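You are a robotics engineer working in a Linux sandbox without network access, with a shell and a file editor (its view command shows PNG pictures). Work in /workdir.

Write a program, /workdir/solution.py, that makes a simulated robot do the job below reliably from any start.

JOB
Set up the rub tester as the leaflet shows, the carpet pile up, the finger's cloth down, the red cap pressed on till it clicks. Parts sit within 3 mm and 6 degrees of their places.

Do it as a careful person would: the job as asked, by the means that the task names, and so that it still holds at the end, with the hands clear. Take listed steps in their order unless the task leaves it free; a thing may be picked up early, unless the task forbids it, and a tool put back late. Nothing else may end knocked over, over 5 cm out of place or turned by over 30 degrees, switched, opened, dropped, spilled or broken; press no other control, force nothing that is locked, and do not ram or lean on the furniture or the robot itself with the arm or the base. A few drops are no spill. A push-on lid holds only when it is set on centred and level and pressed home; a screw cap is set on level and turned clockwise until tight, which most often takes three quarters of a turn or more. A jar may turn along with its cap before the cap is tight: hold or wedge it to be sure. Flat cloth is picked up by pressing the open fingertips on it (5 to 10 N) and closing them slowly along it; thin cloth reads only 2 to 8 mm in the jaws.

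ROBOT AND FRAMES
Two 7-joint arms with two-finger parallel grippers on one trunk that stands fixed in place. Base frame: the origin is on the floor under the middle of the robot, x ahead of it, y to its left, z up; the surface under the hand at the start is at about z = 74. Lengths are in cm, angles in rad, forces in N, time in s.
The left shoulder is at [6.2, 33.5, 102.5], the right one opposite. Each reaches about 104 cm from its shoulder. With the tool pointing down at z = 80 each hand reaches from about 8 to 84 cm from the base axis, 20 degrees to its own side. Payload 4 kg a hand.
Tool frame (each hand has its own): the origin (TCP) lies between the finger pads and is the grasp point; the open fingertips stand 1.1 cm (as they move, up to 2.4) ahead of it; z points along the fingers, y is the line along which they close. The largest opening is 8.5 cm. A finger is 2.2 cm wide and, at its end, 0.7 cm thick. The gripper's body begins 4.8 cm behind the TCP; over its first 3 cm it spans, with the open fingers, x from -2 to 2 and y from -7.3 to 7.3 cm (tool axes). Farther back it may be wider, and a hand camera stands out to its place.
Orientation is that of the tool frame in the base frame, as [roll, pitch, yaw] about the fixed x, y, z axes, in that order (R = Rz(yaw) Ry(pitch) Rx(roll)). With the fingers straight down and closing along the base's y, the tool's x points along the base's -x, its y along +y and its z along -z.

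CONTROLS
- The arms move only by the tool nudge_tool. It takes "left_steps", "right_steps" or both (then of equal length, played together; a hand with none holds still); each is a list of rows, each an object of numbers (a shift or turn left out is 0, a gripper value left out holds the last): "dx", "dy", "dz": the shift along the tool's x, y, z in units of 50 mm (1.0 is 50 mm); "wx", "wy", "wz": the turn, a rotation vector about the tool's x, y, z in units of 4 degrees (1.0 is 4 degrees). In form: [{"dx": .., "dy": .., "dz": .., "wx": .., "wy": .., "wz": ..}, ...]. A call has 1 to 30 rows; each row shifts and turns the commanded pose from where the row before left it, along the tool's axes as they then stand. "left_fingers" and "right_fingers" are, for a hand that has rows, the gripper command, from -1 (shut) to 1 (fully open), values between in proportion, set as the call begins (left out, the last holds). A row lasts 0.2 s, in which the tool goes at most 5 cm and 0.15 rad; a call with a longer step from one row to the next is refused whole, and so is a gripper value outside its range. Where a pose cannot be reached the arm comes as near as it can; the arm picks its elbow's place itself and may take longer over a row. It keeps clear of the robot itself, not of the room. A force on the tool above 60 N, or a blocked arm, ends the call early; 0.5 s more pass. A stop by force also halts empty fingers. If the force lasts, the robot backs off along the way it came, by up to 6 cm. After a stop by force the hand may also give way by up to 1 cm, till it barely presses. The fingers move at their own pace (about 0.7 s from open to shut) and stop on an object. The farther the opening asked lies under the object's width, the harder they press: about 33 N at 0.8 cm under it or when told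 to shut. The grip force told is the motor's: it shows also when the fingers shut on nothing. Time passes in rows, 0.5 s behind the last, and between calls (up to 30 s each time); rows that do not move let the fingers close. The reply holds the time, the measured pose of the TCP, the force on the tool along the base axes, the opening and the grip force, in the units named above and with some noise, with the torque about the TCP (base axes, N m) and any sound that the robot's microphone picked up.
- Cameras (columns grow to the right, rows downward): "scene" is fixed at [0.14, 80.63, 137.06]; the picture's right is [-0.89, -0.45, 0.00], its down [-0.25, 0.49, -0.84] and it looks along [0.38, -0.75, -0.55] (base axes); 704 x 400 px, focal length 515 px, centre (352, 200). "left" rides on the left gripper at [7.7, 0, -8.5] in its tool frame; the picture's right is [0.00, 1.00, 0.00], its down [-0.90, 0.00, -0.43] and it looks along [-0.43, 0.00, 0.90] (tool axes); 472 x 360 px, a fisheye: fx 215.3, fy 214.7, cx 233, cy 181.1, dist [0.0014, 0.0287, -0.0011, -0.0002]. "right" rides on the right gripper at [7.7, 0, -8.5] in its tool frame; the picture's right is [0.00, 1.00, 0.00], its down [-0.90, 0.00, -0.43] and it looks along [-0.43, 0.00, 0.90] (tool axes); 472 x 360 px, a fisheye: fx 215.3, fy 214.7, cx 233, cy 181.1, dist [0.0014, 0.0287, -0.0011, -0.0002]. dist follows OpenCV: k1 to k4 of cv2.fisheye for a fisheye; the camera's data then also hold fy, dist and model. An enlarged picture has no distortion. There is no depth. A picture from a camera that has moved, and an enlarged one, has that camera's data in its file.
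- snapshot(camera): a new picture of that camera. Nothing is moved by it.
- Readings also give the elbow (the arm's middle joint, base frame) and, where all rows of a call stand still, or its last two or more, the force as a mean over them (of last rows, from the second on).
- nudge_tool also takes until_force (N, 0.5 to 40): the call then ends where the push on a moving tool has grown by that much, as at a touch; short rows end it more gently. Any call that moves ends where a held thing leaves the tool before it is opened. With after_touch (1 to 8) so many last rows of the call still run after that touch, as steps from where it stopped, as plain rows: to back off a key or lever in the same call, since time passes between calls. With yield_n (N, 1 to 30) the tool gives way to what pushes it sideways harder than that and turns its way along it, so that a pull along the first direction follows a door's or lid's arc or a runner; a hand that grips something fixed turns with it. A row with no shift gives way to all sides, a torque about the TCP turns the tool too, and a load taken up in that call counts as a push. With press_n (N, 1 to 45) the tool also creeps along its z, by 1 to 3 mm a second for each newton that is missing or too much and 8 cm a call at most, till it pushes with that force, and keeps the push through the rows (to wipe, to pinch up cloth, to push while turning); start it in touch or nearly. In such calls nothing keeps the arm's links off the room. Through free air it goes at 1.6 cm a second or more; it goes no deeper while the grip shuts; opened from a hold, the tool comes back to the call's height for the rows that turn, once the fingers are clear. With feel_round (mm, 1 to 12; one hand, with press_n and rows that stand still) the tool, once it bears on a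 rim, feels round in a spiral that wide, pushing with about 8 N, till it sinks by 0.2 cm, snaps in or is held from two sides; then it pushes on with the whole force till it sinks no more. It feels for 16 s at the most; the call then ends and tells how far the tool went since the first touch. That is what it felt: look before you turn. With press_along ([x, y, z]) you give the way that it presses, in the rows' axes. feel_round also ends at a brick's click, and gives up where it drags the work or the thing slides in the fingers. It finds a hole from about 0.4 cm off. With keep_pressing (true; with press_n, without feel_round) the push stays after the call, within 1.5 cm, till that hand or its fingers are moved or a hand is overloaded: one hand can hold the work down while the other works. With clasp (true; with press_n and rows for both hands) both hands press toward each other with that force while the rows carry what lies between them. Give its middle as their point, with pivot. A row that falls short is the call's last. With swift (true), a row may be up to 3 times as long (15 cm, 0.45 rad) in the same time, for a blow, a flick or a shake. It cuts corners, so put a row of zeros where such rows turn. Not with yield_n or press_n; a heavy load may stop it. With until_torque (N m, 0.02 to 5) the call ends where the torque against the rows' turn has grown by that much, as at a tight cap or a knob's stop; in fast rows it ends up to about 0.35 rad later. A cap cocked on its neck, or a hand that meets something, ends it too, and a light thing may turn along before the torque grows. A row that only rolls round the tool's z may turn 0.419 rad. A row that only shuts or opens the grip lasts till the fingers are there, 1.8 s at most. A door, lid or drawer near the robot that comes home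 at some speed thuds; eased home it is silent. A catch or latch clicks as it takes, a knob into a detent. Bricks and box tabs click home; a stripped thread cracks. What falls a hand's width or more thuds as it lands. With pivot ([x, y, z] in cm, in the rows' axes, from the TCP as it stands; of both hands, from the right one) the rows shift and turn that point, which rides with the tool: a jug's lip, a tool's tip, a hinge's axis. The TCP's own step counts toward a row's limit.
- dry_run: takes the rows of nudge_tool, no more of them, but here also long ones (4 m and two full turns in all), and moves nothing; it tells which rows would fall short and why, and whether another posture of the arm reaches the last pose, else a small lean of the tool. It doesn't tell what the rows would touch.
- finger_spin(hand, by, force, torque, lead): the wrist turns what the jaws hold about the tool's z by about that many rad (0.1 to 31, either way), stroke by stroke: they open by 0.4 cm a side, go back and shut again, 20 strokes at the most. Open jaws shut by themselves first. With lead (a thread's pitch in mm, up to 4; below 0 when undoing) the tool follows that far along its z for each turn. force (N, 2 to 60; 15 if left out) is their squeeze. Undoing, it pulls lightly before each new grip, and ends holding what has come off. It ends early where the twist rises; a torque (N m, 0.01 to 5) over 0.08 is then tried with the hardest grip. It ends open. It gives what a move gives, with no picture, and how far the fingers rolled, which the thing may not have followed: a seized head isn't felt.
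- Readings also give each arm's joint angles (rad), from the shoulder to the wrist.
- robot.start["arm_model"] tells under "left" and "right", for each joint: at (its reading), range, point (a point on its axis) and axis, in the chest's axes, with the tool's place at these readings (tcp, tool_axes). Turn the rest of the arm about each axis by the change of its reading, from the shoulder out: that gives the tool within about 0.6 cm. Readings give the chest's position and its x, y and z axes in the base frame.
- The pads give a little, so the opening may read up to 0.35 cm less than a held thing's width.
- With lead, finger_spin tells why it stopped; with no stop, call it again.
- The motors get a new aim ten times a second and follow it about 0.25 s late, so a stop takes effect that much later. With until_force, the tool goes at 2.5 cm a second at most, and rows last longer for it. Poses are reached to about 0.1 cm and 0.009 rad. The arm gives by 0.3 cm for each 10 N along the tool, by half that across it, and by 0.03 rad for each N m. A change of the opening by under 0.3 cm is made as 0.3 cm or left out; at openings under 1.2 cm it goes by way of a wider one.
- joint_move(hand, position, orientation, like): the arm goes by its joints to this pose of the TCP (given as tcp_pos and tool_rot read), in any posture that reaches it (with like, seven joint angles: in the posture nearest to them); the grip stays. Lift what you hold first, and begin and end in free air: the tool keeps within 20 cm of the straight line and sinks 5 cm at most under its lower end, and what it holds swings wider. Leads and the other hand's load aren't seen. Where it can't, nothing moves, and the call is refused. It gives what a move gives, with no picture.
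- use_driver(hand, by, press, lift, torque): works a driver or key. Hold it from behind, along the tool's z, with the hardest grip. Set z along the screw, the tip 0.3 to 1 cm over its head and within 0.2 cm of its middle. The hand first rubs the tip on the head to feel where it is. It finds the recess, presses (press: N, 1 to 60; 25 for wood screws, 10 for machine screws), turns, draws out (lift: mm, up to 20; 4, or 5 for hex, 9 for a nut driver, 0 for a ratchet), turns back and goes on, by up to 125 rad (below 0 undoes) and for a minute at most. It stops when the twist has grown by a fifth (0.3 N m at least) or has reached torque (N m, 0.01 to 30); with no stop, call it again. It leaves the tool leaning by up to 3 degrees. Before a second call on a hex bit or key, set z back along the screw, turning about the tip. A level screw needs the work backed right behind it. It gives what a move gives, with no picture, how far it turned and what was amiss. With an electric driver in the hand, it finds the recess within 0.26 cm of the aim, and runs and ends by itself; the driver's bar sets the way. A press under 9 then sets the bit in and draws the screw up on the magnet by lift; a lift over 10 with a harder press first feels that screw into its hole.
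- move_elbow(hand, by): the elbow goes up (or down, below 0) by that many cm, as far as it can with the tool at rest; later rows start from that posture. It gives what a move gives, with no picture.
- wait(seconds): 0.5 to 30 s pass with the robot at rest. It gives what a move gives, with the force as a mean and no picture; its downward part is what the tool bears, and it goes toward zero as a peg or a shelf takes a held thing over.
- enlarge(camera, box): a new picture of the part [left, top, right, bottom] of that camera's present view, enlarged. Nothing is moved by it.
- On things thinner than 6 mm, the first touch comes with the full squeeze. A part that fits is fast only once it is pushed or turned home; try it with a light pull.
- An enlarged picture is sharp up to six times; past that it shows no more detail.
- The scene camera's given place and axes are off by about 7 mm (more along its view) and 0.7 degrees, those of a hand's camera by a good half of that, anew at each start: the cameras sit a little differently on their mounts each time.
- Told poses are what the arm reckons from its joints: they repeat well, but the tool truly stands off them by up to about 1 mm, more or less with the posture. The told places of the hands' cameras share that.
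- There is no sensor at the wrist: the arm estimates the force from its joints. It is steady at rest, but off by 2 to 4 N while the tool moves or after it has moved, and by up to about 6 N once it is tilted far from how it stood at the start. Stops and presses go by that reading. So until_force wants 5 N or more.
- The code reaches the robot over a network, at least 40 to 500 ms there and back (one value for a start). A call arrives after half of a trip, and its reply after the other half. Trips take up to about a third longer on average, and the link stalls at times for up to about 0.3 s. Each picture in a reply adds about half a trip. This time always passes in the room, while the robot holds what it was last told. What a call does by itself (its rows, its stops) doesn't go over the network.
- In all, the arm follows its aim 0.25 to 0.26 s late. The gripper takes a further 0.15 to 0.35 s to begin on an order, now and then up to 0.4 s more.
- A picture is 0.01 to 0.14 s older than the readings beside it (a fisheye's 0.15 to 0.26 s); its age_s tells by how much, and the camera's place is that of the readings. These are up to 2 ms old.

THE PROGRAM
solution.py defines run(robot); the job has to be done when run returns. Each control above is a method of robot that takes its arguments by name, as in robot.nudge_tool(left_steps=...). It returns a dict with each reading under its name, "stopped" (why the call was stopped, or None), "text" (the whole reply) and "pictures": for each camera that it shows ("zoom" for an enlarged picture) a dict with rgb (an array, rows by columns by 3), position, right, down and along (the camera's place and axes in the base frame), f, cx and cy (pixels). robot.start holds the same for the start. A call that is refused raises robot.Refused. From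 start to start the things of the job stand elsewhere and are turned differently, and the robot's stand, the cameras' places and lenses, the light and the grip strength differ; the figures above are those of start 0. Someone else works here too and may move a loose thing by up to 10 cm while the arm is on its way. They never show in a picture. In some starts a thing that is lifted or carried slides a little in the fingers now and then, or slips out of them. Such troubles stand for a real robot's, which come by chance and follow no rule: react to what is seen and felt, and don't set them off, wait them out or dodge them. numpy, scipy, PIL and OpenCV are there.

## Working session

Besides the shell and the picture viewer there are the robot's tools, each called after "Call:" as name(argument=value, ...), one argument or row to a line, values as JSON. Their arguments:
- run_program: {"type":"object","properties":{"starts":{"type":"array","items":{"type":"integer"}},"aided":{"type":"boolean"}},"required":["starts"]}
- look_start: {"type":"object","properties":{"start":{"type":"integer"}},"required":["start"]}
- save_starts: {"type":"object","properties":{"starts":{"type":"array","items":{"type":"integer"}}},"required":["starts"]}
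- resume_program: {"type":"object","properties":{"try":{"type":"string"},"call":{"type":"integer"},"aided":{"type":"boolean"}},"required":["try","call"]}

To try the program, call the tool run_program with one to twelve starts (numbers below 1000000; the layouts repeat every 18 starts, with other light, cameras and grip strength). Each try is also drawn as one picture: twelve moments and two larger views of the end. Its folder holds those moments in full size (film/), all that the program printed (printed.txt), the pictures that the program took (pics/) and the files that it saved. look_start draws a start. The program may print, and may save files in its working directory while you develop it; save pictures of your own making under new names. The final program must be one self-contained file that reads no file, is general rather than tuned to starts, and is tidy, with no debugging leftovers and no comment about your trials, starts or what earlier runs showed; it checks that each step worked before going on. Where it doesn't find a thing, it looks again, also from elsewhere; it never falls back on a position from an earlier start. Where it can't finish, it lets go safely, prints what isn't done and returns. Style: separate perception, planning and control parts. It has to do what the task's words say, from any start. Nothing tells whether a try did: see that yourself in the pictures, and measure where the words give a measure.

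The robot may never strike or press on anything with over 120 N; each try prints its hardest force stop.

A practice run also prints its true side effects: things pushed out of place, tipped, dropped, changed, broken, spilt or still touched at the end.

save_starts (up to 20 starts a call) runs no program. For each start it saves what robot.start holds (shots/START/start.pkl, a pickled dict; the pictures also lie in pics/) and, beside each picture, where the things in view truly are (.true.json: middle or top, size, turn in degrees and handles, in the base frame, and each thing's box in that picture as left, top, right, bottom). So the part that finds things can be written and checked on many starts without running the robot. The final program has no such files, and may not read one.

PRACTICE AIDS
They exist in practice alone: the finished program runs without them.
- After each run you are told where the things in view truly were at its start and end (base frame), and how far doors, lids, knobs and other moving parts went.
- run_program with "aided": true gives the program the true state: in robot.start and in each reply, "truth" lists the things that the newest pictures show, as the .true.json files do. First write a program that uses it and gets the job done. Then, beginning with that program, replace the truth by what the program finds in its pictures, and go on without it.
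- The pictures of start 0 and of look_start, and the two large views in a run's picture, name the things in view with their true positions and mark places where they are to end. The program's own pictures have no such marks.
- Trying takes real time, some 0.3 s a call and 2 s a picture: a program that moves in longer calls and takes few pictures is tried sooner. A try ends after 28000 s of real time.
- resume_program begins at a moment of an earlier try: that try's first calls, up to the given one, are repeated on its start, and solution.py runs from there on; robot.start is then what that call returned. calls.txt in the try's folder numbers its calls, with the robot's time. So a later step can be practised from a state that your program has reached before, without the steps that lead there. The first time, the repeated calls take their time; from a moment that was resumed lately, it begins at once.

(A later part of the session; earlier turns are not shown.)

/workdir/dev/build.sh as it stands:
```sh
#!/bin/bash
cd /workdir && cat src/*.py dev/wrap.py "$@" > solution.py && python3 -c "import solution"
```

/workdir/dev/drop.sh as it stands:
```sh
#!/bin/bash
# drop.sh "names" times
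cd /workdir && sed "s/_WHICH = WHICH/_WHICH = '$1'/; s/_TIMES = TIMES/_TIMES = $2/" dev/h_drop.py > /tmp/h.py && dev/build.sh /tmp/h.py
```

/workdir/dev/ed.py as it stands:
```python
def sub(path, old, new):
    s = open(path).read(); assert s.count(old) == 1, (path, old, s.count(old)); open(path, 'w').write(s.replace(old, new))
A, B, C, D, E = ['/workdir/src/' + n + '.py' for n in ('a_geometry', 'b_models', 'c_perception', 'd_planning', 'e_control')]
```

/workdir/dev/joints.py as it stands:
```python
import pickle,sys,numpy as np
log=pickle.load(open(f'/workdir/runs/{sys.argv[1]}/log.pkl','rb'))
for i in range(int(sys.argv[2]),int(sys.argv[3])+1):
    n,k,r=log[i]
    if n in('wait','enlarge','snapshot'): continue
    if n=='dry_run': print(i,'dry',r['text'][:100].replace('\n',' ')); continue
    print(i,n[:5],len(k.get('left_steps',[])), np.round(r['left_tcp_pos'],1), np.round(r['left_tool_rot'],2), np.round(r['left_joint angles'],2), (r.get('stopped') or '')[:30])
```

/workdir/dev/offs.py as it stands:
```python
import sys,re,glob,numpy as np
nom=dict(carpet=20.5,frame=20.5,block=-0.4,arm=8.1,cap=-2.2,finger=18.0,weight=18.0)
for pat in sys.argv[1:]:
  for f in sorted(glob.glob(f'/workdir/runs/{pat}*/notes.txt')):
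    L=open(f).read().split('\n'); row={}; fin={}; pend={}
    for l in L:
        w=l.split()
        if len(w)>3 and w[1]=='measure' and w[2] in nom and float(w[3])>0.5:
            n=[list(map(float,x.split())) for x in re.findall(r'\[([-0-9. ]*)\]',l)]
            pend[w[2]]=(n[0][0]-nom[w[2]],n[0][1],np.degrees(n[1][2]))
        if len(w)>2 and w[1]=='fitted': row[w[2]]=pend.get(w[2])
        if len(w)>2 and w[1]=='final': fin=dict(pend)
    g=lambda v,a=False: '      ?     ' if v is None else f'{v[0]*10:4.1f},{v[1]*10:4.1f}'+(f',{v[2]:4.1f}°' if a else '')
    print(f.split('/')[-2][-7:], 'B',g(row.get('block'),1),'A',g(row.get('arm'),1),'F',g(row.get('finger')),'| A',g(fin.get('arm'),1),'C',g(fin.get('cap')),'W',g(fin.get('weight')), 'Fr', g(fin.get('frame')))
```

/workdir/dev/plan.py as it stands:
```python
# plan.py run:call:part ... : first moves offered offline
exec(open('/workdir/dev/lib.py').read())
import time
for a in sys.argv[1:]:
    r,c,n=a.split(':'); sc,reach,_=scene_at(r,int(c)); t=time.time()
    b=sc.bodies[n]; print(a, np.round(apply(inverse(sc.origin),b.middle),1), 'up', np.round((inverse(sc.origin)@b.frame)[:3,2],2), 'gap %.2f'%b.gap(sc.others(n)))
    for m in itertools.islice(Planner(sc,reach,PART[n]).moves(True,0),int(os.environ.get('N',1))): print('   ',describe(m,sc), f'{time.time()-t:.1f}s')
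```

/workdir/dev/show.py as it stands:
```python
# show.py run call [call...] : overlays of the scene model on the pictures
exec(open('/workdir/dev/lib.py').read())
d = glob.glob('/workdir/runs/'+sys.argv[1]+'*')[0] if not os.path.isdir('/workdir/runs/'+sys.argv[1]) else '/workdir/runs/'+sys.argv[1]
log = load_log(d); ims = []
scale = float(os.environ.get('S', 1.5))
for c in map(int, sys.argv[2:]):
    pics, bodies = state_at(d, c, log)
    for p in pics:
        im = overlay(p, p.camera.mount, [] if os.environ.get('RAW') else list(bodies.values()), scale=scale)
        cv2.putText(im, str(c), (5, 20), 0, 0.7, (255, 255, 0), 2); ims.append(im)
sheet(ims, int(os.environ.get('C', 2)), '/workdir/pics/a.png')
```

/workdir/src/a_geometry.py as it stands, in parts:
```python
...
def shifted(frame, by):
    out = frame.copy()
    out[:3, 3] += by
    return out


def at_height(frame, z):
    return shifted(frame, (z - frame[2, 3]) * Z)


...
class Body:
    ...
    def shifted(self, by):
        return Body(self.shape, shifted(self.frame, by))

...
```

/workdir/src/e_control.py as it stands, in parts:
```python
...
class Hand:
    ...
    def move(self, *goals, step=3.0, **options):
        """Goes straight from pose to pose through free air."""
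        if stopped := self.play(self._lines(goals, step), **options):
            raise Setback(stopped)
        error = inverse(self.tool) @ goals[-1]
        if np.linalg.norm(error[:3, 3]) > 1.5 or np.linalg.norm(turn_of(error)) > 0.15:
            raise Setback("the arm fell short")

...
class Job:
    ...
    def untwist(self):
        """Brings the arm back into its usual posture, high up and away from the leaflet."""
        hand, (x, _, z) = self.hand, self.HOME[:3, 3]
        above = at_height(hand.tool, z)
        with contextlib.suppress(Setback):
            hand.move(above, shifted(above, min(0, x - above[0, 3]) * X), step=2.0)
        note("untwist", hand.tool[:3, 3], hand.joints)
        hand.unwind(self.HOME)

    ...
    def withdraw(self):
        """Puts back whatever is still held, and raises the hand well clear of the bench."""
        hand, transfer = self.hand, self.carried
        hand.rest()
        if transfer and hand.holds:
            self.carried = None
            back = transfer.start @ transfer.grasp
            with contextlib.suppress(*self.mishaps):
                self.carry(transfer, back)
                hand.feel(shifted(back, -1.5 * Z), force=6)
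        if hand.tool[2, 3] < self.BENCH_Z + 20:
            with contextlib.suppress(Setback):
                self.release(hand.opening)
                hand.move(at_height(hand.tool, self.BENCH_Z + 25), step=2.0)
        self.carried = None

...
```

Call:
run_program(
  starts=[64,65,66,67,68,69],
)

```text
start 64: the program ran to its end; ended at 661 s after 505 calls; force stops 0; side effects: none; picture: runs/023_start64/film.png
truly, at the start (base frame, cm): purple carpet specimen middle [55.1, -10.6, 74.5], turned 14.0 degrees; hold-down frame middle [36.2, -4.2, 74.4], turned -95.0 degrees; crank block middle [42.4, 27.2, 76.1], turned 124.0 degrees; rubbing arm middle [34.3, 21.6, 74.5], turned -101.0 degrees; rubbing finger middle [41.3, 21.1, 77.8], turned -64.0 degrees; blue ring weight middle [49.4, 8.5, 75.1], turned 12.0 degrees; red retaining cap middle [54.1, 41.0, 75.2], turned -85.0 degrees; green tube plug middle [33.6, -25.3, 74.7], turned 179.0 degrees; green tube plug middle [41.6, -25.3, 74.7], turned 179.0 degrees
truly, at the end (base frame, cm): purple carpet specimen middle [58.5, 6.5, 77.5], turned 90.0 degrees; hold-down frame middle [58.5, 6.5, 78.4], turned -90.0 degrees; crank block middle [58.4, 27.5, 81.1], turned -90.0 degrees; rubbing arm middle [58.4, 18.9, 81.1], turned -89.0 degrees; rubbing finger middle [58.5, 9.0, 81.8], turned -62.0 degrees; blue ring weight middle [58.5, 9.0, 84.3], turned 78.0 degrees; red retaining cap middle [58.4, 29.3, 82.9], turned -102.0 degrees; leaflet middle [77.1, 10.4, 87.3], turned -94.0 degrees; blue tube plug middle [37.6, -43.3, 74.7], turned 179.0 degrees; blue tube plug middle [45.6, -43.3, 74.7], turned 179.0 degrees; green tube plug middle [33.6, -25.3, 74.7], turned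 179.0 degrees; green tube plug middle [41.6, -25.3, 74.7], turned 179.0 degrees; yellow tube plug middle [49.6, -25.3, 74.7], turned 179.0 degrees

start 65: the program ran to its end; ended at 648 s after 455 calls; force stops 0; side effects: none; picture: runs/023_start65/film.png
truly, at the start (base frame, cm): purple carpet specimen middle [53.5, -3.9, 74.5], turned 91.0 degrees; hold-down frame middle [42.9, -1.0, 74.4], turned -88.0 degrees; crank block middle [48.4, 25.9, 76.1], turned 41.0 degrees; rubbing arm middle [48.3, 43.2, 74.5], turned 72.0 degrees; rubbing finger middle [54.3, 23.6, 77.8], turned -86.0 degrees; blue ring weight middle [54.7, 14.3, 75.1], turned 48.0 degrees; red retaining cap middle [48.2, 14.0, 75.2], turned -120.0 degrees; green tube plug middle [43.6, -25.3, 74.7], turned 179.0 degrees; green tube plug middle [51.6, -25.3, 74.7], turned 179.0 degrees; yellow tube plug middle [59.6, -25.3, 74.7], turned 179.0 degrees
truly, at the end (base frame, cm): purple carpet specimen middle [68.5, 6.4, 77.5], turned 90.0 degrees; hold-down frame middle [68.6, 6.5, 78.4], turned -90.0 degrees; crank block middle [68.5, 27.5, 81.1], turned -89.0 degrees; rubbing arm middle [68.5, 18.9, 81.1], turned -90.0 degrees; rubbing finger middle [68.4, 9.1, 81.8], turned -101.0 degrees; blue ring weight middle [68.5, 9.0, 84.3], turned 48.0 degrees; red retaining cap middle [68.5, 29.3, 82.9], turned -74.0 degrees; leaflet middle [90.9, 16.4, 87.3], turned -91.0 degrees; blue tube plug middle [47.6, -43.3, 74.7], turned 179.0 degrees; green tube plug middle [43.6, -25.3, 74.7], turned 179.0 degrees; green tube plug middle [51.6, -25.3, 74.7], turned 179.0 degrees; blue tube plug middle [55.6, -43.3, 74.7], turned 179.0 degrees; yellow tube plug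 middle [59.6, -25.3, 74.7], turned 179.0 degrees

start 66: the program ran to its end; ended at 1034 s after 614 calls; force stops 0; side effects: none; picture: runs/023_start66/film.png
truly, at the start (base frame, cm): purple carpet specimen middle [48.3, -11.4, 74.5], turned -44.0 degrees; hold-down frame middle [34.9, -10.9, 74.4], turned 88.0 degrees; crank block middle [43.5, 41.9, 76.1], turned 57.0 degrees; rubbing arm middle [31.6, 33.2, 74.5], turned 93.0 degrees; rubbing finger middle [43.9, 26.0, 77.8], turned -74.0 degrees; blue ring weight middle [42.5, 7.2, 75.1], turned 53.0 degrees; red retaining cap middle [32.8, 13.7, 75.2], turned 125.0 degrees; green tube plug middle [36.6, -25.3, 74.7], turned 179.0 degrees; yellow tube plug middle [44.6, -25.3, 74.7], turned 179.0 degrees; green tube plug middle [28.6, -25.3, 74.7], turned 179.0 degrees; leaflet middle [74.3, 7.9, 87.3], turned -105.0 degrees
truly, at the end (base frame, cm): purple carpet specimen middle [53.4, 6.4, 77.5], turned 90.0 degrees; hold-down frame middle [53.6, 6.4, 78.4], turned 90.0 degrees; crank block middle [53.5, 27.5, 81.1], turned -90.0 degrees; rubbing arm middle [53.6, 19.0, 81.1], turned -90.0 degrees; rubbing finger middle [53.5, 9.0, 81.8], turned -16.0 degrees; blue ring weight middle [53.4, 9.1, 84.3], turned 112.0 degrees; red retaining cap middle [53.5, 29.3, 82.9], turned -172.0 degrees; leaflet middle [74.3, 7.9, 87.3], turned -105.0 degrees; blue tube plug middle [32.6, -43.3, 74.7], turned 179.0 degrees; blue tube plug middle [40.6, -43.3, 74.7], turned 179.0 degrees; green tube plug middle [36.6, -25.3, 74.7], turned 179.0 degrees; green tube plug middle [28.6, -25.3, 74.7], turned 179.0 degrees; yellow tube plug middle [44.6, -25.3, 74.7], turned 179.0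 degrees

start 67: the program ran to its end; ended at 481 s after 415 calls; force stops 0; side effects: none; picture: runs/023_start67/film.png
truly, at the start (base frame, cm): purple carpet specimen middle [46.4, 0.9, 74.5], turned -117.0 degrees; hold-down frame middle [35.5, 5.9, 74.4], turned -82.0 degrees; crank block middle [44.3, 43.5, 76.1], turned 80.0 degrees; rubbing arm middle [34.2, 28.4, 74.5], turned -84.0 degrees; rubbing finger middle [49.6, 30.9, 77.8], turned -100.0 degrees; blue ring weight middle [44.0, 16.2, 75.1], turned -18.0 degrees; red retaining cap middle [43.2, 27.6, 75.2], turned -117.0 degrees; green tube plug middle [33.6, -20.3, 74.7], turned 179.0 degrees; green tube plug middle [41.6, -20.3, 74.7], turned 179.0 degrees; yellow tube plug middle [49.6, -20.3, 74.7], turned 179.0 degrees
truly, at the end (base frame, cm): purple carpet specimen middle [58.5, 11.5, 77.5], turned -90.0 degrees; hold-down frame middle [58.5, 11.5, 78.4], turned -90.0 degrees; crank block middle [58.4, 32.4, 81.1], turned -89.0 degrees; rubbing arm middle [58.4, 23.9, 81.1], turned -90.0 degrees; rubbing finger middle [58.5, 14.0, 81.8], turned -29.0 degrees; blue ring weight middle [58.5, 14.0, 84.3], turned -13.0 degrees; red retaining cap middle [58.4, 34.2, 82.9], turned -106.0 degrees; leaflet middle [83.5, 23.7, 87.3], turned -96.0 degrees; blue tube plug middle [37.6, -38.3, 74.7], turned 179.0 degrees; blue tube plug middle [45.6, -38.3, 74.7], turned 179.0 degrees; green tube plug middle [33.6, -20.3, 74.7], turned 179.0 degrees; green tube plug middle [41.6, -20.3, 74.7], turned 179.0 degrees; yellow tube plug middle [49.6, -20.3, 74.7], turned 179.0 degrees

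start 68: the program ran to its end; ended at 589 s after 441 calls; force stops 0; side effects: none; picture: runs/023_start68/film.png
truly, at the start (base frame, cm): purple carpet specimen middle [56.3, -7.8, 74.5], turned -104.0 degrees; hold-down frame middle [42.1, -0.9, 74.4], turned -88.0 degrees; crank block middle [49.8, 46.4, 76.1], turned -39.0 degrees; rubbing arm middle [40.8, 38.3, 74.5], turned 85.0 degrees; rubbing finger middle [53.0, 26.3, 77.8], turned -128.0 degrees; blue ring weight middle [57.9, 41.1, 75.1], turned -167.0 degrees; red retaining cap middle [47.3, 22.1, 75.2], turned -113.0 degrees; green tube plug middle [38.6, -20.3, 74.7], turned 179.0 degrees; green tube plug middle [46.6, -20.3, 74.7], turned 179.0 degrees; yellow tube plug middle [54.6, -20.3, 74.7], turned 179.0 degrees
truly, at the end (base frame, cm): purple carpet specimen middle [63.6, 11.5, 77.5], turned -90.0 degrees; hold-down frame middle [63.6, 11.5, 78.4], turned -90.0 degrees; crank block middle [63.5, 32.5, 81.1], turned -90.0 degrees; rubbing arm middle [63.4, 24.0, 81.1], turned -90.0 degrees; rubbing finger middle [63.5, 14.1, 81.8], turned -143.0 degrees; blue ring weight middle [63.5, 14.0, 84.3], turned 162.0 degrees; red retaining cap middle [63.5, 34.3, 82.9], turned -96.0 degrees; leaflet middle [85.1, 15.4, 87.3], turned -96.0 degrees; blue tube plug middle [42.6, -38.3, 74.7], turned 179.0 degrees; blue tube plug middle [50.6, -38.3, 74.7], turned 179.0 degrees; green tube plug middle [38.6, -20.3, 74.7], turned 179.0 degrees; green tube plug middle [46.6, -20.3, 74.7], turned 179.0 degrees; yellow tube plug middle [54.6, -20.3, 74.7], turned 179.0 degrees

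start 69: the program ran to its end; ended at 656 s after 502 calls; force stops 0; side effects: none; picture: runs/023_start69/film.png
truly, at the start (base frame, cm): purple carpet specimen middle [50.2, 1.5, 74.5], turned -121.0 degrees; hold-down frame middle [55.3, -14.2, 74.4], turned 29.0 degrees; crank block middle [56.7, 37.7, 76.1], turned -89.0 degrees; rubbing arm middle [39.9, 23.6, 74.5], turned 80.0 degrees; rubbing finger middle [54.5, 17.8, 77.8], turned -71.0 degrees; blue ring weight middle [49.3, 15.4, 75.1], turned -102.0 degrees; red retaining cap middle [55.7, 29.3, 75.2], turned 133.0 degrees; green tube plug middle [38.6, -25.3, 74.7], turned 179.0 degrees; green tube plug middle [46.6, -25.3, 74.7], turned 179.0 degrees; yellow tube plug middle [54.6, -25.3, 74.7], turned 179.0 degrees
truly, at the end (base frame, cm): purple carpet specimen middle [63.4, 6.4, 77.5], turned -90.0 degrees; hold-down frame middle [63.6, 6.5, 78.4], turned 90.0 degrees; crank block middle [63.5, 27.4, 81.1], turned -90.0 degrees; rubbing arm middle [63.5, 19.0, 81.1], turned -90.0 degrees; rubbing finger middle [63.5, 9.1, 81.8], turned -74.0 degrees; blue ring weight middle [63.5, 9.1, 84.3], turned -104.0 degrees; red retaining cap middle [63.5, 29.2, 82.9], turned -135.0 degrees; leaflet middle [88.0, 23.0, 87.3], turned -83.0 degrees; blue tube plug middle [42.6, -43.3, 74.7], turned 179.0 degrees; green tube plug middle [38.6, -25.3, 74.7], turned 179.0 degrees; blue tube plug middle [50.6, -43.3, 74.7], turned 179.0 degrees; green tube plug middle [46.6, -25.3, 74.7], turned 179.0 degrees; yellow tube plug middle [54.6, -25.3, 74.7], turned 179.0 degrees
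```

```bash
cd /workdir && python3 dev/offs.py 023; python3 dev/sum2.py 023; cat runs/023*/printed.txt; python3 - <<'EOF'
import glob,re,collections
D=collections.defaultdict(list)
for f in sorted(glob.glob('runs/023*/notes.txt')):
    part=None
    for l in open(f):
        w=l.split()
        if len(w)>2 and w[1]=='plan': part=w[2]
        if len(w)>2 and w[1] in('down','pressed'):
            n=[list(map(float,x.split())) for x in re.findall(r'\[([-0-9. ]*)\]',l)]; D[part+w[1]].append(n[0][2])
for k,v in D.items(): print(k,v)
EOF
```

```text
start64 B  0.4,-0.4,-0.3° A  0.2,-0.5, 0.1° F  0.1, 0.1 | A -0.2, 0.1, 0.2° C -0.6,-0.6 W -0.3,-0.2 Fr  0.0, 0.2
start65 B  0.2, 0.5,-0.3° A -0.2,-0.4,-0.3° F -0.6,-0.6 | A -0.3, 0.2,-0.2° C -0.6, 0.1 W -0.4,-0.6 Fr  0.1, 0.5
start66 B  0.5, 0.1, 0.1° A  0.4, 0.9, 0.3° F -0.5, 0.4 | A -0.7, 1.1,-0.5° C  0.2, 0.0 W -0.9,-0.8 Fr  0.1, 0.8
start67 B  0.4, 0.3, 0.0° A  0.1,-0.6,-0.2° F -0.2, 0.0 | A -0.1, 0.1,-0.1° C  0.1,-1.1 W -0.5,-0.0 Fr -0.1,-0.0
start68 B -0.1, 0.4, 0.1° A  0.0,-0.2,-0.2° F -0.5,-0.0 | A  0.0, 0.0,-0.2° C -0.2,-0.6 W  0.1,-0.6 Fr  0.8, 0.3
start69 B  0.4, 0.0, 0.0° A  0.3, 0.3,-0.2° F -0.7, 0.0 | A -0.1, 0.4,-0.2° C  0.3, 0.0 W -0.2, 0.1 Fr  0.8, 0.6
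== 023_start64 #220!arm isn't where it was seen arm@(-2,-22,0.5) 
  END #505 cpu 68.26
== 023_start65 
  #131!SLIP #137 left hand out of reach, approached as far as the arm can: ro untwist fra@(21,0,4.5) 
  END #455 cpu 60.07
== 023_start66 #205>arm seat g0 l15/15 
  #275!SLIP cap@(-11,-20,1.2)^(-0.6,-0.8,0) #319>cap REST t89 g1 l15/0 cap@(10,-15,1.2)^(-1,0,0) #364>cap REST t0 g0 l30/60 #396 left hand out of reach, approached as far as the arm can: ro #397!arm fell short cap@(8,-19,1.1) 
  END #614 cpu 80.69
== 023_start67 
  END #415 cpu 54.28
== 023_start68 #67!carpet isn't in hand as it was taken car@(21,0,3.4) 
  END #441 cpu 55.38
== 023_start69 #218!arm isn't where it was seen arm@(13,-23,0.5) #321>cap seat g0 l15/15 
  END #502 cpu 67.02
carpetdown [0.08, 0.13, 0.08, 0.046, 0.17]
framedown [0.036, 0.018, 0.032, 0.044, 0.02]
blockdown [0.047, 0.027, 0.047, 0.055, 0.02, 0.053]
armdown [0.09, 0.07, 0.06, 0.07, 0.07, -0.006]
capdown [0.13, 0.11, 0.12, 0.1, 0.07, 0.15]
cappressed [-0.62, -0.63, -0.11, -0.58, -0.11, -0.31]
fingerdown [0.11, 0.08, 0.04, 0.05, 0.058, 0.08]
weightdown [0.009, 0.03, 0.02, 0.03, 0.008, 0.01]
```

```bash
cd /workdir && grep -E "^#(5[5-9]|6[0-9]|7[0-9]) " runs/023_start68/notes.txt | cut -c1-150 | grep -v "   follow"; echo; grep -E "^#(12[5-9]|13[0-9]|14[0-5]) " runs/023_start65/notes.txt | cut -c1-250; python3 dev/joints.py 023_start65 128 141; echo;  grep -E "^#(38[5-9]|39[0-9]) " runs/023_start66/notes.txt | cut -c1-250; python3 dev/joints.py 023_start66 386 400
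```

```text
#60 grip 5.00 [-0.012 0.013 -0.045] [-1.20 0.30 -0.40]
#67 SETBACK the carpet isn't in the hand as it was taken [63.52 11.51 80.98]

#129 grip 5.80 [0.001 0.002 -0.031] [-0.70 2.10 3.40]
#131 TEXT stopped in row 14 (left hand): the held thing left the tool; the commanded pose is now the measured one
#131 SETBACK stopped in row 14 (left hand): the held thing left the tool; the commanded pose is now the measured one [68.52 6.53 84.01]
#137 TEXT left hand out of reach, approached as far as the arm can: row 1 (row 1: joint 4 at its end (1 is at the shoulder); short by 1.4 cm and 0.0 rad)
#137 untwist [68.50 6.49 99.37] [0.40 1.18 -0.19 0.02 0.19 1.95 -1.98]
128 nudge 4 [42.9 -1.  76. ] [3.14 0.   1.6 ] [ 0.61  0.83 -0.22  1.65  0.26  0.69 -2.56] 
130 nudge 2 [42.9 -1.  77.5] [3.14 0.   1.6 ] [ 0.61  0.8  -0.22  1.64  0.24  0.73 -2.55] 
131 nudge 14 [68.5  6.5 84. ] [-3.13 -0.    1.57] [ 0.33  1.11 -0.23  0.68  0.21  1.37 -2.05] stopped in row 14 (left hand):
133 nudge 4 [68.5  6.5 84. ] [-3.13 -0.    1.57] [ 0.33  1.11 -0.23  0.68  0.21  1.37 -2.05] 
135 nudge 4 [68.5  6.6 88.1] [-3.13 -0.    1.57] [ 0.34  1.08 -0.23  0.61  0.2   1.47 -2.04] 
136 nudge 6 [68.6  6.5 98.9] [-3.14 -0.    1.57] [ 0.39  1.17 -0.19  0.06  0.19  1.92 -1.98] 
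137 nudge 18 [68.5  6.5 99.4] [-3.14  0.    1.57] [ 0.4   1.18 -0.19  0.02  0.19  1.95 -1.98] 
138 joint 0 [ 42.  34. 106.] [ 3.14 -0.    1.57] [-0.05  0.13 -0.03  1.67  0.01  1.34 -1.55] 
139 nudge 4 [42.  34.  98.9] [3.14 0.   1.57] [-0.06  0.19 -0.03  1.84  0.    1.11 -1.54] 

#385    follow 1.00 6/6 or 0.99 12/10 1.79
#385 held cap 1.00 6/6 [-0.003 -0.029 -0.054] [-0.000 -0.012 -0.000]
#388    follow 1.00 6/7 or 0.98 13/10 1.15
#388 held cap 1.00 6/7 [0.004 -0.002 -0.039] [-0.000 -0.009 -0.000]
#391 set down [-0.07 -0.01 0.07] [-0.50 -0.20 -2.30]
#396 TEXT left hand out of reach, approached as far as the arm can: row 15 (row 15: joint 4 at its end (1 is at the shoulder); short by 0.1 cm and 0.105 rad)
#397 SETBACK the arm fell short [32.83 14.19 85.22]
386 nudge 1 [34.4 17.5 77.6] [-3.14 -1.03  1.57] [ 1.37  1.19  0.65  1.63  0.04  1.27 -2.4 ] 
389 nudge 1 [34.5 17.4 77.6] [-3.13 -1.03  1.56] [ 1.36  1.19  0.65  1.62  0.04  1.28 -2.4 ] 
390 nudge 10 [34.4 17.4 76.5] [ 3.13 -1.03  1.58] [ 1.36  1.21  0.65  1.62  0.02  1.26 -2.41] stopped in row 9 (left hand): 
392 nudge 4 [34.4 17.4 76.5] [ 3.14 -1.03  1.57] [ 1.37  1.21  0.65  1.62  0.03  1.26 -2.41] 
394 nudge 4 [34.3 14.  78.6] [ 3.13 -1.03  1.57] [ 1.38  1.19  0.65  1.53  0.03  1.38 -2.41] 
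395 nudge 4 [34.4 14.  85.3] [ 3.13 -1.02  1.57] [ 1.4   1.07  0.7   1.55  0.08  1.46 -2.37] 
396 nudge 30 [33.3 14.8 85.6] [ 3.14 -0.65  0.13] [ 0.47  0.64 -0.97  2.53  1.54  1.16 -2.85] 
397 nudge 9 [32.8 14.2 85.2] [-2.8  -0.25 -0.83] [ 0.05  1.1  -1.65  2.41  1.42  1.63 -1.66] 
399 nudge 4 [32.8 14.2 85.2] [-2.8  -0.25 -0.83] [ 0.05  1.1  -1.65  2.41  1.42  1.63 -1.66] 
```

```bash
cd /workdir && python3 - <<'EOF'
exec(open('/workdir/dev/ed.py').read())
sub(E, '''        hand, (x, _, z) = self.hand, self.HOME[:3, 3]
        above = at_height(hand.tool, z)
        with contextlib.suppress(Setback):
            hand.move(above, shifted(above, min(0, x - above[0, 3]) * X), step=2.0)
''', '''        hand, (x, _, z) = self.hand, self.HOME[:3, 3]
        above = at_height(hand.tool, max(hand.tool[2, 3], self.BENCH_Z + 20))
        away = shifted(at_height(above, z), min(0, x - above[0, 3]) * X)
        with contextlib.suppress(Setback):
            hand.move(above, away, step=2.0)
''')
sub(E, "hand.move(at_height(hand.tool, self.BENCH_Z + 25), step=2.0)", "hand.move(at_height(hand.tool, self.BENCH_Z + 22), step=2.0)")
EOF
dev/drop.sh "carpet frame block arm cap finger weight" 1
```

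```text
(no output)
```

Call:
run_program(
  starts=[56,57,58,60,61,63],
)

```text
start 56: the program ran to its end; ended at 1630 s after 893 calls; force stops 0; side effects: ru arm on the floor; picture: runs/024_start56/film.png
truly, at the start (base frame, cm): purple carpet specimen middle [56.7, -9.4, 74.5], turned -65.0 degrees; hold-down frame middle [43.4, -1.9, 74.4], turned 93.0 degrees; crank block middle [47.6, 40.3, 76.1], turned 69.0 degrees; rubbing arm middle [41.0, 32.4, 74.5], turned -96.0 degrees; rubbing finger middle [46.9, 19.2, 77.8], turned -72.0 degrees; blue ring weight middle [56.2, 38.3, 75.1], turned -59.0 degrees; red retaining cap middle [39.2, 15.3, 75.2], turned -124.0 degrees; green tube plug middle [38.6, -25.3, 74.7], turned 179.0 degrees; green tube plug middle [46.6, -25.3, 74.7], turned 179.0 degrees; yellow tube plug middle [54.6, -25.3, 74.7], turned 179.0 degrees
truly, at the end (base frame, cm): purple carpet specimen middle [63.5, 6.5, 77.5], turned -90.0 degrees; hold-down frame middle [63.5, 6.6, 78.4], turned 90.0 degrees; crank block middle [63.5, 27.5, 81.1], turned -90.0 degrees; rubbing finger middle [46.9, 19.2, 77.8], turned -72.0 degrees; blue ring weight middle [56.2, 38.3, 75.1], turned -59.0 degrees; red retaining cap middle [39.2, 15.3, 75.2], turned -124.0 degrees; yellow tube plug middle [54.6, -25.3, 74.7], turned 179.0 degrees; green tube plug middle [46.6, -25.3, 74.7], turned 179.0 degrees; leaflet middle [82.1, 5.7, 87.3], turned -99.0 degrees; green tube plug middle [38.6, -25.3, 74.7], turned 179.0 degrees; blue tube plug middle [42.6, -43.3, 74.7], turned 179.0 degrees; blue tube plug middle [50.6, -43.3, 74.7], turned 179.0 degrees
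Not done: not in place are the arm, cap, finger, weight

start 57: the program ran to its end; ended at 1678 s after 1106 calls; force stops 0; side effects: none; picture: runs/024_start57/film.png
truly, at the start (base frame, cm): purple carpet specimen middle [54.1, -3.0, 74.5], turned -16.0 degrees; hold-down frame middle [39.5, 14.2, 74.4], turned -7.0 degrees; crank block middle [40.7, 43.5, 76.1], turned -26.0 degrees; rubbing arm middle [32.3, 32.9, 74.5], turned -89.0 degrees; rubbing finger middle [41.7, 21.4, 77.8], turned -89.0 degrees; blue ring weight middle [57.6, 52.1, 75.1], turned 71.0 degrees; red retaining cap middle [45.7, 22.3, 75.2], turned -153.0 degrees; green tube plug middle [41.6, -15.3, 74.7], turned 179.0 degrees; green tube plug middle [33.6, -15.3, 74.7], turned 179.0 degrees; yellow tube plug middle [49.6, -15.3, 74.7], turned 179.0 degrees; blue tube plug middle [37.6, -33.3, 74.7], turned 179.0 degrees
truly, at the end (base frame, cm): purple carpet specimen middle [58.4, 16.4, 77.5], turned 90.0 degrees; hold-down frame middle [58.5, 16.5, 78.4], turned 90.0 degrees; crank block middle [58.5, 37.5, 81.1], turned -91.0 degrees; rubbing arm middle [58.5, 29.0, 81.1], turned -90.0 degrees; rubbing finger middle [58.4, 19.2, 81.8], turned -112.0 degrees; blue ring weight middle [58.4, 19.1, 84.3], turned 39.0 degrees; red retaining cap middle [58.5, 39.3, 82.9], turned -107.0 degrees; leaflet middle [79.4, 21.8, 87.3], turned -84.0 degrees; blue tube plug middle [37.6, -33.3, 74.7], turned 179.0 degrees; blue tube plug middle [45.6, -33.3, 74.7], turned 179.0 degrees; green tube plug middle [33.6, -15.3, 74.7], turned 179.0 degrees; green tube plug middle [41.6, -15.3, 74.7], turned 179.0 degrees; yellow tube plug middle [49.6, -15.3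, 74.7], turned 179.0 degrees

start 58: the program ran to its end; ended at 1772 s after 1166 calls; force stops 0; side effects: none; picture: runs/024_start58/film.png
truly, at the start (base frame, cm): purple carpet specimen middle [38.2, 11.8, 74.5], turned 116.0 degrees; hold-down frame middle [40.8, -8.5, 74.4], turned -154.0 degrees; crank block middle [53.4, 38.2, 76.1], turned -78.0 degrees; rubbing arm middle [32.1, 45.1, 74.5], turned 79.0 degrees; rubbing finger middle [38.4, 26.5, 77.8], turned -103.0 degrees; blue ring weight middle [28.9, 14.9, 75.1], turned -89.0 degrees; red retaining cap middle [29.1, 5.6, 75.2], turned 109.0 degrees; green tube plug middle [36.6, -25.3, 74.7], turned 179.0 degrees; yellow tube plug middle [44.6, -25.3, 74.7], turned 179.0 degrees; green tube plug middle [28.6, -25.3, 74.7], turned 179.0 degrees
truly, at the end (base frame, cm): purple carpet specimen middle [53.5, 6.6, 77.5], turned 90.0 degrees; hold-down frame middle [53.6, 6.5, 78.4], turned -90.0 degrees; crank block middle [53.5, 27.5, 81.1], turned -90.0 degrees; rubbing arm middle [53.4, 19.0, 81.1], turned -90.0 degrees; rubbing finger middle [53.5, 9.0, 81.8], turned -64.0 degrees; blue ring weight middle [53.5, 9.0, 84.3], turned 69.0 degrees; red retaining cap middle [53.5, 29.3, 82.9], turned 158.0 degrees; leaflet middle [75.8, 3.3, 87.3], turned -87.0 degrees; blue tube plug middle [32.6, -43.3, 74.7], turned 179.0 degrees; blue tube plug middle [40.6, -43.3, 74.7], turned 179.0 degrees; green tube plug middle [36.6, -25.3, 74.7], turned 179.0 degrees; green tube plug middle [28.6, -25.3, 74.7], turned 179.0 degrees; yellow tube plug middle [44.6, -25.3, 74.7], turned 179.0 degrees

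start 60: the program ran to its end; ended at 1630 s after 993 calls; force stops 0; side effects: none; picture: runs/024_start60/film.png
truly, at the start (base frame, cm): purple carpet specimen middle [61.8, -6.9, 74.5], turned -120.0 degrees; hold-down frame middle [46.9, -4.3, 74.4], turned 101.0 degrees; crank block middle [54.3, 19.8, 76.1], turned 105.0 degrees; rubbing arm middle [46.8, 37.1, 74.5], turned -108.0 degrees; rubbing finger middle [59.4, 30.9, 77.8], turned -120.0 degrees; blue ring weight middle [47.7, 13.1, 75.1], turned -180.0 degrees; red retaining cap middle [42.4, 18.6, 75.2], turned -15.0 degrees; green tube plug middle [43.6, -20.3, 74.7], turned 179.0 degrees; green tube plug middle [51.6, -20.3, 74.7], turned 179.0 degrees
truly, at the end (base frame, cm): purple carpet specimen middle [68.6, 11.5, 77.5], turned -90.0 degrees; hold-down frame middle [68.6, 11.5, 78.4], turned 90.0 degrees; crank block middle [68.5, 32.4, 81.1], turned -91.0 degrees; rubbing arm middle [68.5, 23.9, 81.1], turned -90.0 degrees; rubbing finger middle [68.4, 14.0, 81.8], turned -160.0 degrees; blue ring weight middle [68.5, 14.0, 84.3], turned -63.0 degrees; red retaining cap middle [68.5, 34.2, 82.9], turned 12.0 degrees; leaflet middle [91.6, 7.3, 87.3], turned -98.0 degrees; blue tube plug middle [47.6, -38.3, 74.7], turned 179.0 degrees; green tube plug middle [43.6, -20.3, 74.7], turned 179.0 degrees; blue tube plug middle [55.6, -38.3, 74.7], turned 179.0 degrees; green tube plug middle [51.6, -20.3, 74.7], turned 179.0 degrees; yellow tube plug middle [59.6, -20.3, 74.7], turned 179.0 degrees

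start 61: the program ran to its end; ended at 1479 s after 1015 calls; force stops 0; side effects: none; picture: runs/024_start61/film.png
truly, at the start (base frame, cm): purple carpet specimen middle [56.5, -8.1, 74.5], turned -56.0 degrees; hold-down frame middle [40.2, -5.9, 74.4], turned 93.0 degrees; crank block middle [54.4, 39.0, 76.1], turned -22.0 degrees; rubbing arm middle [40.5, 22.4, 74.5], turned 105.0 degrees; rubbing finger middle [50.8, 30.6, 77.8], turned -56.0 degrees; blue ring weight middle [50.6, 10.5, 75.1], turned 149.0 degrees; red retaining cap middle [44.5, 39.8, 75.2], turned 177.0 degrees; green tube plug middle [38.6, -25.3, 74.7], turned 179.0 degrees; green tube plug middle [46.6, -25.3, 74.7], turned 179.0 degrees; yellow tube plug middle [54.6, -25.3, 74.7], turned 179.0 degrees
truly, at the end (base frame, cm): purple carpet specimen middle [63.5, 6.4, 77.5], turned 90.0 degrees; hold-down frame middle [63.6, 6.4, 78.4], turned 90.0 degrees; crank block middle [63.5, 27.4, 81.1], turned -89.0 degrees; rubbing arm middle [63.5, 18.9, 81.1], turned -90.0 degrees; rubbing finger middle [63.5, 9.1, 81.8], turned -74.0 degrees; blue ring weight middle [63.5, 9.0, 84.3], turned -126.0 degrees; red retaining cap middle [63.4, 29.2, 82.9], turned -151.0 degrees; leaflet middle [89.8, 16.3, 87.3], turned -86.0 degrees; blue tube plug middle [42.6, -43.3, 74.7], turned 179.0 degrees; green tube plug middle [38.6, -25.3, 74.7], turned 179.0 degrees; blue tube plug middle [50.6, -43.3, 74.7], turned 179.0 degrees; green tube plug middle [46.6, -25.3, 74.7], turned 179.0 degrees; yellow tube plug middle [54.6, -25.3, 74.7], turned 179.0 degrees

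start 63: the program ran to its end; ended at 1709 s after 1061 calls; force stops 0; side effects: none; picture: runs/024_start63/film.png
truly, at the start (base frame, cm): purple carpet specimen middle [54.6, -0.3, 74.5], turned -93.0 degrees; hold-down frame middle [44.0, -12.0, 74.4], turned -105.0 degrees; crank block middle [54.0, 43.1, 76.1], turned 42.0 degrees; rubbing arm middle [47.5, 19.8, 74.5], turned -81.0 degrees; rubbing finger middle [59.5, 12.2, 77.8], turned -76.0 degrees; blue ring weight middle [56.4, 32.1, 75.1], turned -60.0 degrees; red retaining cap middle [45.2, 0.5, 75.2], turned -3.0 degrees; green tube plug middle [43.6, -25.3, 74.7], turned 179.0 degrees; green tube plug middle [51.6, -25.3, 74.7], turned 179.0 degrees; yellow tube plug middle [59.6, -25.3, 74.7], turned 179.0 degrees
truly, at the end (base frame, cm): purple carpet specimen middle [68.6, 6.5, 77.5], turned -90.0 degrees; hold-down frame middle [68.5, 6.5, 78.4], turned 90.0 degrees; crank block middle [68.4, 27.5, 81.1], turned -90.0 degrees; rubbing arm middle [68.5, 19.0, 81.1], turned -90.0 degrees; rubbing finger middle [68.5, 9.1, 81.8], turned -52.0 degrees; blue ring weight middle [68.5, 9.1, 84.3], turned 18.0 degrees; red retaining cap middle [68.4, 29.3, 82.9], turned 83.0 degrees; leaflet middle [88.1, 8.9, 87.3], turned -88.0 degrees; blue tube plug middle [47.6, -43.3, 74.7], turned 179.0 degrees; green tube plug middle [43.6, -25.3, 74.7], turned 179.0 degrees; green tube plug middle [51.6, -25.3, 74.7], turned 179.0 degrees; blue tube plug middle [55.6, -43.3, 74.7], turned 179.0 degrees; yellow tube plug middle [59.6, -25.3, 74.7], turned 179.0 degrees
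```

```bash
cd /workdir; N=2500 python3 dev/sum2.py 024
```

```text
== 024_start56 
  #66!DROP carpet car@(35,-6,0.4) 
  #181!DROP frame fra@(29,-20,0.5) 
  #294!DROP block blo@(-13,-16,0.8) 
  #417!DROP arm arm@(8,10,1.5)^(0.1,1,0) #457>arm DRAG slid(0.1,5.6,-0) arm@(2,10,1.5)^(0.1,1,0) #508>arm DRAG slid(0.2,5.8,0) arm@(-3,10,1.5)^(0.1,1,0) #562>arm DRAG slid(0.1,5.7,0) arm@(-9,11,1.5)^(0.1,1,0) slid(0.1,5.7,-0) arm@(-15,11,1.5)^(0,1,0) #664>arm PUSH slid(-5,5.5,0.1) arm@(-19,7,1.5)^(0,-1,0) #721>arm PUSH slid(-7.4,0.2,0.1) arm@(-19,0,1.5)^(0,-1,0) slid(-0.1,5.9,-1.8) arm@(48,-9,9.6)^(-0.1,1,0) #816>arm REST t0 g0 l59/45 #822!arm isn't where it was seen untwist arm@(-24,-9,11.6)^(-0.2,1,0.1) #893!arm isn't to be seen 
  END #893 cpu 312.41
== 024_start57 
  #74!DROP carpet car@(31,-4,3.6)^(0.4,-0.3,0.9) #118>car seat g0 l15/15 
  #203!DROP frame fra@(23,-19,0.5) 
  #317!DROP block blo@(2,-7,1.4)^(0,-1,0) #359>blo DRAG slid(-5.6,2.5,-1.7) blo@(2,-7,1.4)^(0,-1,0) #411>blo DRAG slid(-5.2,2.4,-0) blo@(-1,-12,1.4)^(0,-1,0) #463>blo REST t89 g1 l0/0 blo@(6,-15,1.4)^(-1,0,0) #511>blo REST t0 g1 l30/60 untwist blo@(6,-15,0.8) #623>arm seat g0 l15/15 
  #647!DROP arm arm@(4,-26,0.5) #682>arm seat g0 l15/15 #692!arm isn't where it was seen arm@(0,-20,0.5) 
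  #808!DROP cap cap@(13,-12,1.1) 
  #932!DROP finger fin@(18,0,6.7) 
  #1001!DROP weight wei@(-15,-1,1.1) 
  END #1106 cpu 323.00
== 024_start58 
  #69!DROP carpet car@(21,0,3.8) #157 down 0.62 
  #211!DROP frame fra@(31,-9,2.5)^(0.1,-0.2,1) #256>fra seat g0 l14/0 
  #279!SLIP fra@(32,-9,2.5)^(0.2,-0.2,1) #323>fra seat g0 l14/0 
  #397!DROP block blo@(-12,3,1.4)^(-0.1,1,0) #439>blo REST t0 g1 l30/60 untwist blo@(18,-15,0.8) 
  #502!SLIP blo@(17,-14,0.8) 
  #622!DROP arm arm@(-18,-21,0.5) 
  #742!DROP cap cap@(14,-17,1.1) 
  #858!DROP finger fin@(14,-7,0.8)^(1,-0.1,0) #900>fin DRAG slid(-5.6,-1.8,-1.6) fin@(15,-8,0.8)^(1,-0.1,0) #953>fin REST t0 g1 l30/60 fin@(12,-13,2.6) 
  #1077!DROP weight wei@(22,-13,1.1) 
  END #1166 cpu 322.86
== 024_start60 
  #74!DROP carpet car@(36,-6,2.1)^(0.2,0,1) #116>car REST t0 g0 l19/30 car@(38,-11,0.4) 
  #229!DROP frame fra@(32,-16,0.5) 
  #341!DROP block blo@(0,2,6.4)^(0.1,1,0) #386>blo REST t89 g1 l0/0 blo@(10,-15,1.4)^(1,0,0) #431>blo REST t0 g1 l30/60 untwist blo@(30,-17,0.8) 
  #543!DROP arm arm@(-5,-22,0.5) 
  #662!DROP cap cap@(-2,0,8.9) 
  #733!DROP finger fin@(7,-9,0.8)^(1,-0.3,0) #776>fin REST t0 g1 l45/45 fin@(12,-13,2.6) 
  #899!DROP weight wei@(17,-13,1.1) 
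  END #993 cpu 244.81
== 024_start61 
  #68!DROP carpet car@(21,0,3.6) #114>car seat g0 l1/0 
  #190!DROP frame fra@(30,-19,0.5) 
  #319!DROP block blo@(-1,2,6.5)^(0.1,1,0) #361>blo REST t89 g1 l0/0 blo@(26,-19,1.4)^(-1,0,0) #404>blo REST t0 g1 l30/60 untwist blo@(26,-21,0.8) #456!block isn't where it was seen blo@(20,-25,0.8) 
  #561!DROP arm arm@(8,0,7.1) 
  #629!DROP cap cap@(-15,-13,1.1)^(0,0,-1) #672>cap REST t89 g0 l30/60 cap@(4,-21,1.2)^(-1,0,0) #720>cap REST t0 g0 l30/60 untwist cap@(6,-19,1.1) 
  #840!DROP finger fin@(18,0,6.6) 
  #908!DROP weight wei@(17,-9,1.1) 
  END #1015 cpu 258.98
== 024_start63 
  #64!DROP carpet car@(26,-12,0.4) #149 down 0.39 
  #211!DROP frame fra@(27,-9,0.5) 
  #282!SLIP untwist fra@(28,-8,2.4)^(0.5,-0.5,0.7) #330>fra PUSH slid(0,-7.4,-0.1) fra@(31,-10,0.5) 
  #464!DROP block blo@(-16,-14,0.8) 
  #578!DROP arm arm@(7,-21,0.5) 
  #703!DROP cap cap@(27,-24,1.1) 
  #829!DROP finger fin@(15,-8,2.6) 
  #947!DROP weight wei@(11,-4,5.1)^(-0.2,-0.5,0.8) #990>wei seat g0 l20/15 
  END #1061 cpu 280.72
```

```bash
cd /workdir && N=3 python3 dev/plan.py 024_start56:457:arm 024_start56:664:arm 024_start56:721:arm 024_start56:765:arm; grep -E "^#(4[5-9][0-9]|7[0-9][0-9]) " runs/024_start56/notes.txt | grep -E "plan|TEXT|dragged| at " | cut -c1-200 | head -20; S=1 C=3 RAW=1 python3 dev/show.py 024_start56 456 763
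```

```text
024_start56:457:arm [8.  9.9 1.5] up [0.15 0.99 0.  ] gap 1.15
    DRAG at [ 7.9 10.2  5.4] way [-6.  0.  0.] 2.1s
    DRAG at [ 8.3 10.   5.4] way [-5.8 -1.4  0. ] 2.2s
    PUSH at [21.2  7.9  3.9] way [-7.4  1.2  0. ] 2.3s
024_start56:664:arm [-14.7  10.8   1.5] up [0.04 1.   0.  ] gap 2.00
    PUSH at [-12.3  13.    2.7] way [-5.5 -5.1  0. ] 1.7s
    PUSH at [-9.7 12.6  2.7] way [-7.  -2.6  0. ] 1.7s
    PUSH at [-1.3 10.8  3.5] way [-7.5  0.   0. ] 1.8s
024_start56:721:arm [-19.    6.5   1.5] up [-0.03 -1.    0.  ] gap 2.00
    PUSH at [-17.9   8.9   2.7] way [-3.1 -6.8  0. ] 1.9s
    PUSH at [-16.6   8.8   2.7] way [-5.5 -5.2  0. ] 1.9s
    PUSH at [-18.9   8.7   2.7] way [-0.2 -7.5  0. ] 2.0s
024_start56:765:arm [-19.1  -0.3   1.5] up [-0.03 -1.    0.  ] gap 2.00
    DRAG at [-19.1  -0.4   5.4] way [-6.  0.  0.] 2.5s
    DRAG at [-19.4  -0.5   5.4] way [-6.   0.2  0. ] 2.8s
    PUSH at [-14.1   1.6   2.7] way [-7.  -2.7  0. ] 2.8s
#456    at [7.99 9.95 1.47] [0.15 0.99 0.00]
#457 plan arm DRAG at [8.1 9.9 5.4] way [-6.  0.  0.]
#465 dragged [0.08 5.56 -0.01] [1.50 -4.50 6.60]
#499    at [2.44 10.09 1.47] [0.14 0.99 0.00]
#709    at [-18.98 6.49 1.47] [0.03 1.00 0.00]
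#720    at [-18.99 6.52 1.47] [-0.03 -1.00 0.00]
#721 plan arm PUSH at [-18.9   8.7   2.7] way [-0.2 -7.5  0. ]
#731 dragged [-7.36 0.18 0.07] [0.50 -1.70 -2.30]
#764    at [-19.11 -0.35 1.47] [-0.03 -1.00 0.00]
#774    at [-19.16 -0.36 1.47] [-0.02 -1.00 0.00]
#775 plan arm DRAG at [-19.4  -0.4   5.4] way [-6.  0.  0.]
#783 dragged [-0.05 5.86 -1.83] [0.90 -0.90 -3.60]
#784 TEXT heard: thud
```

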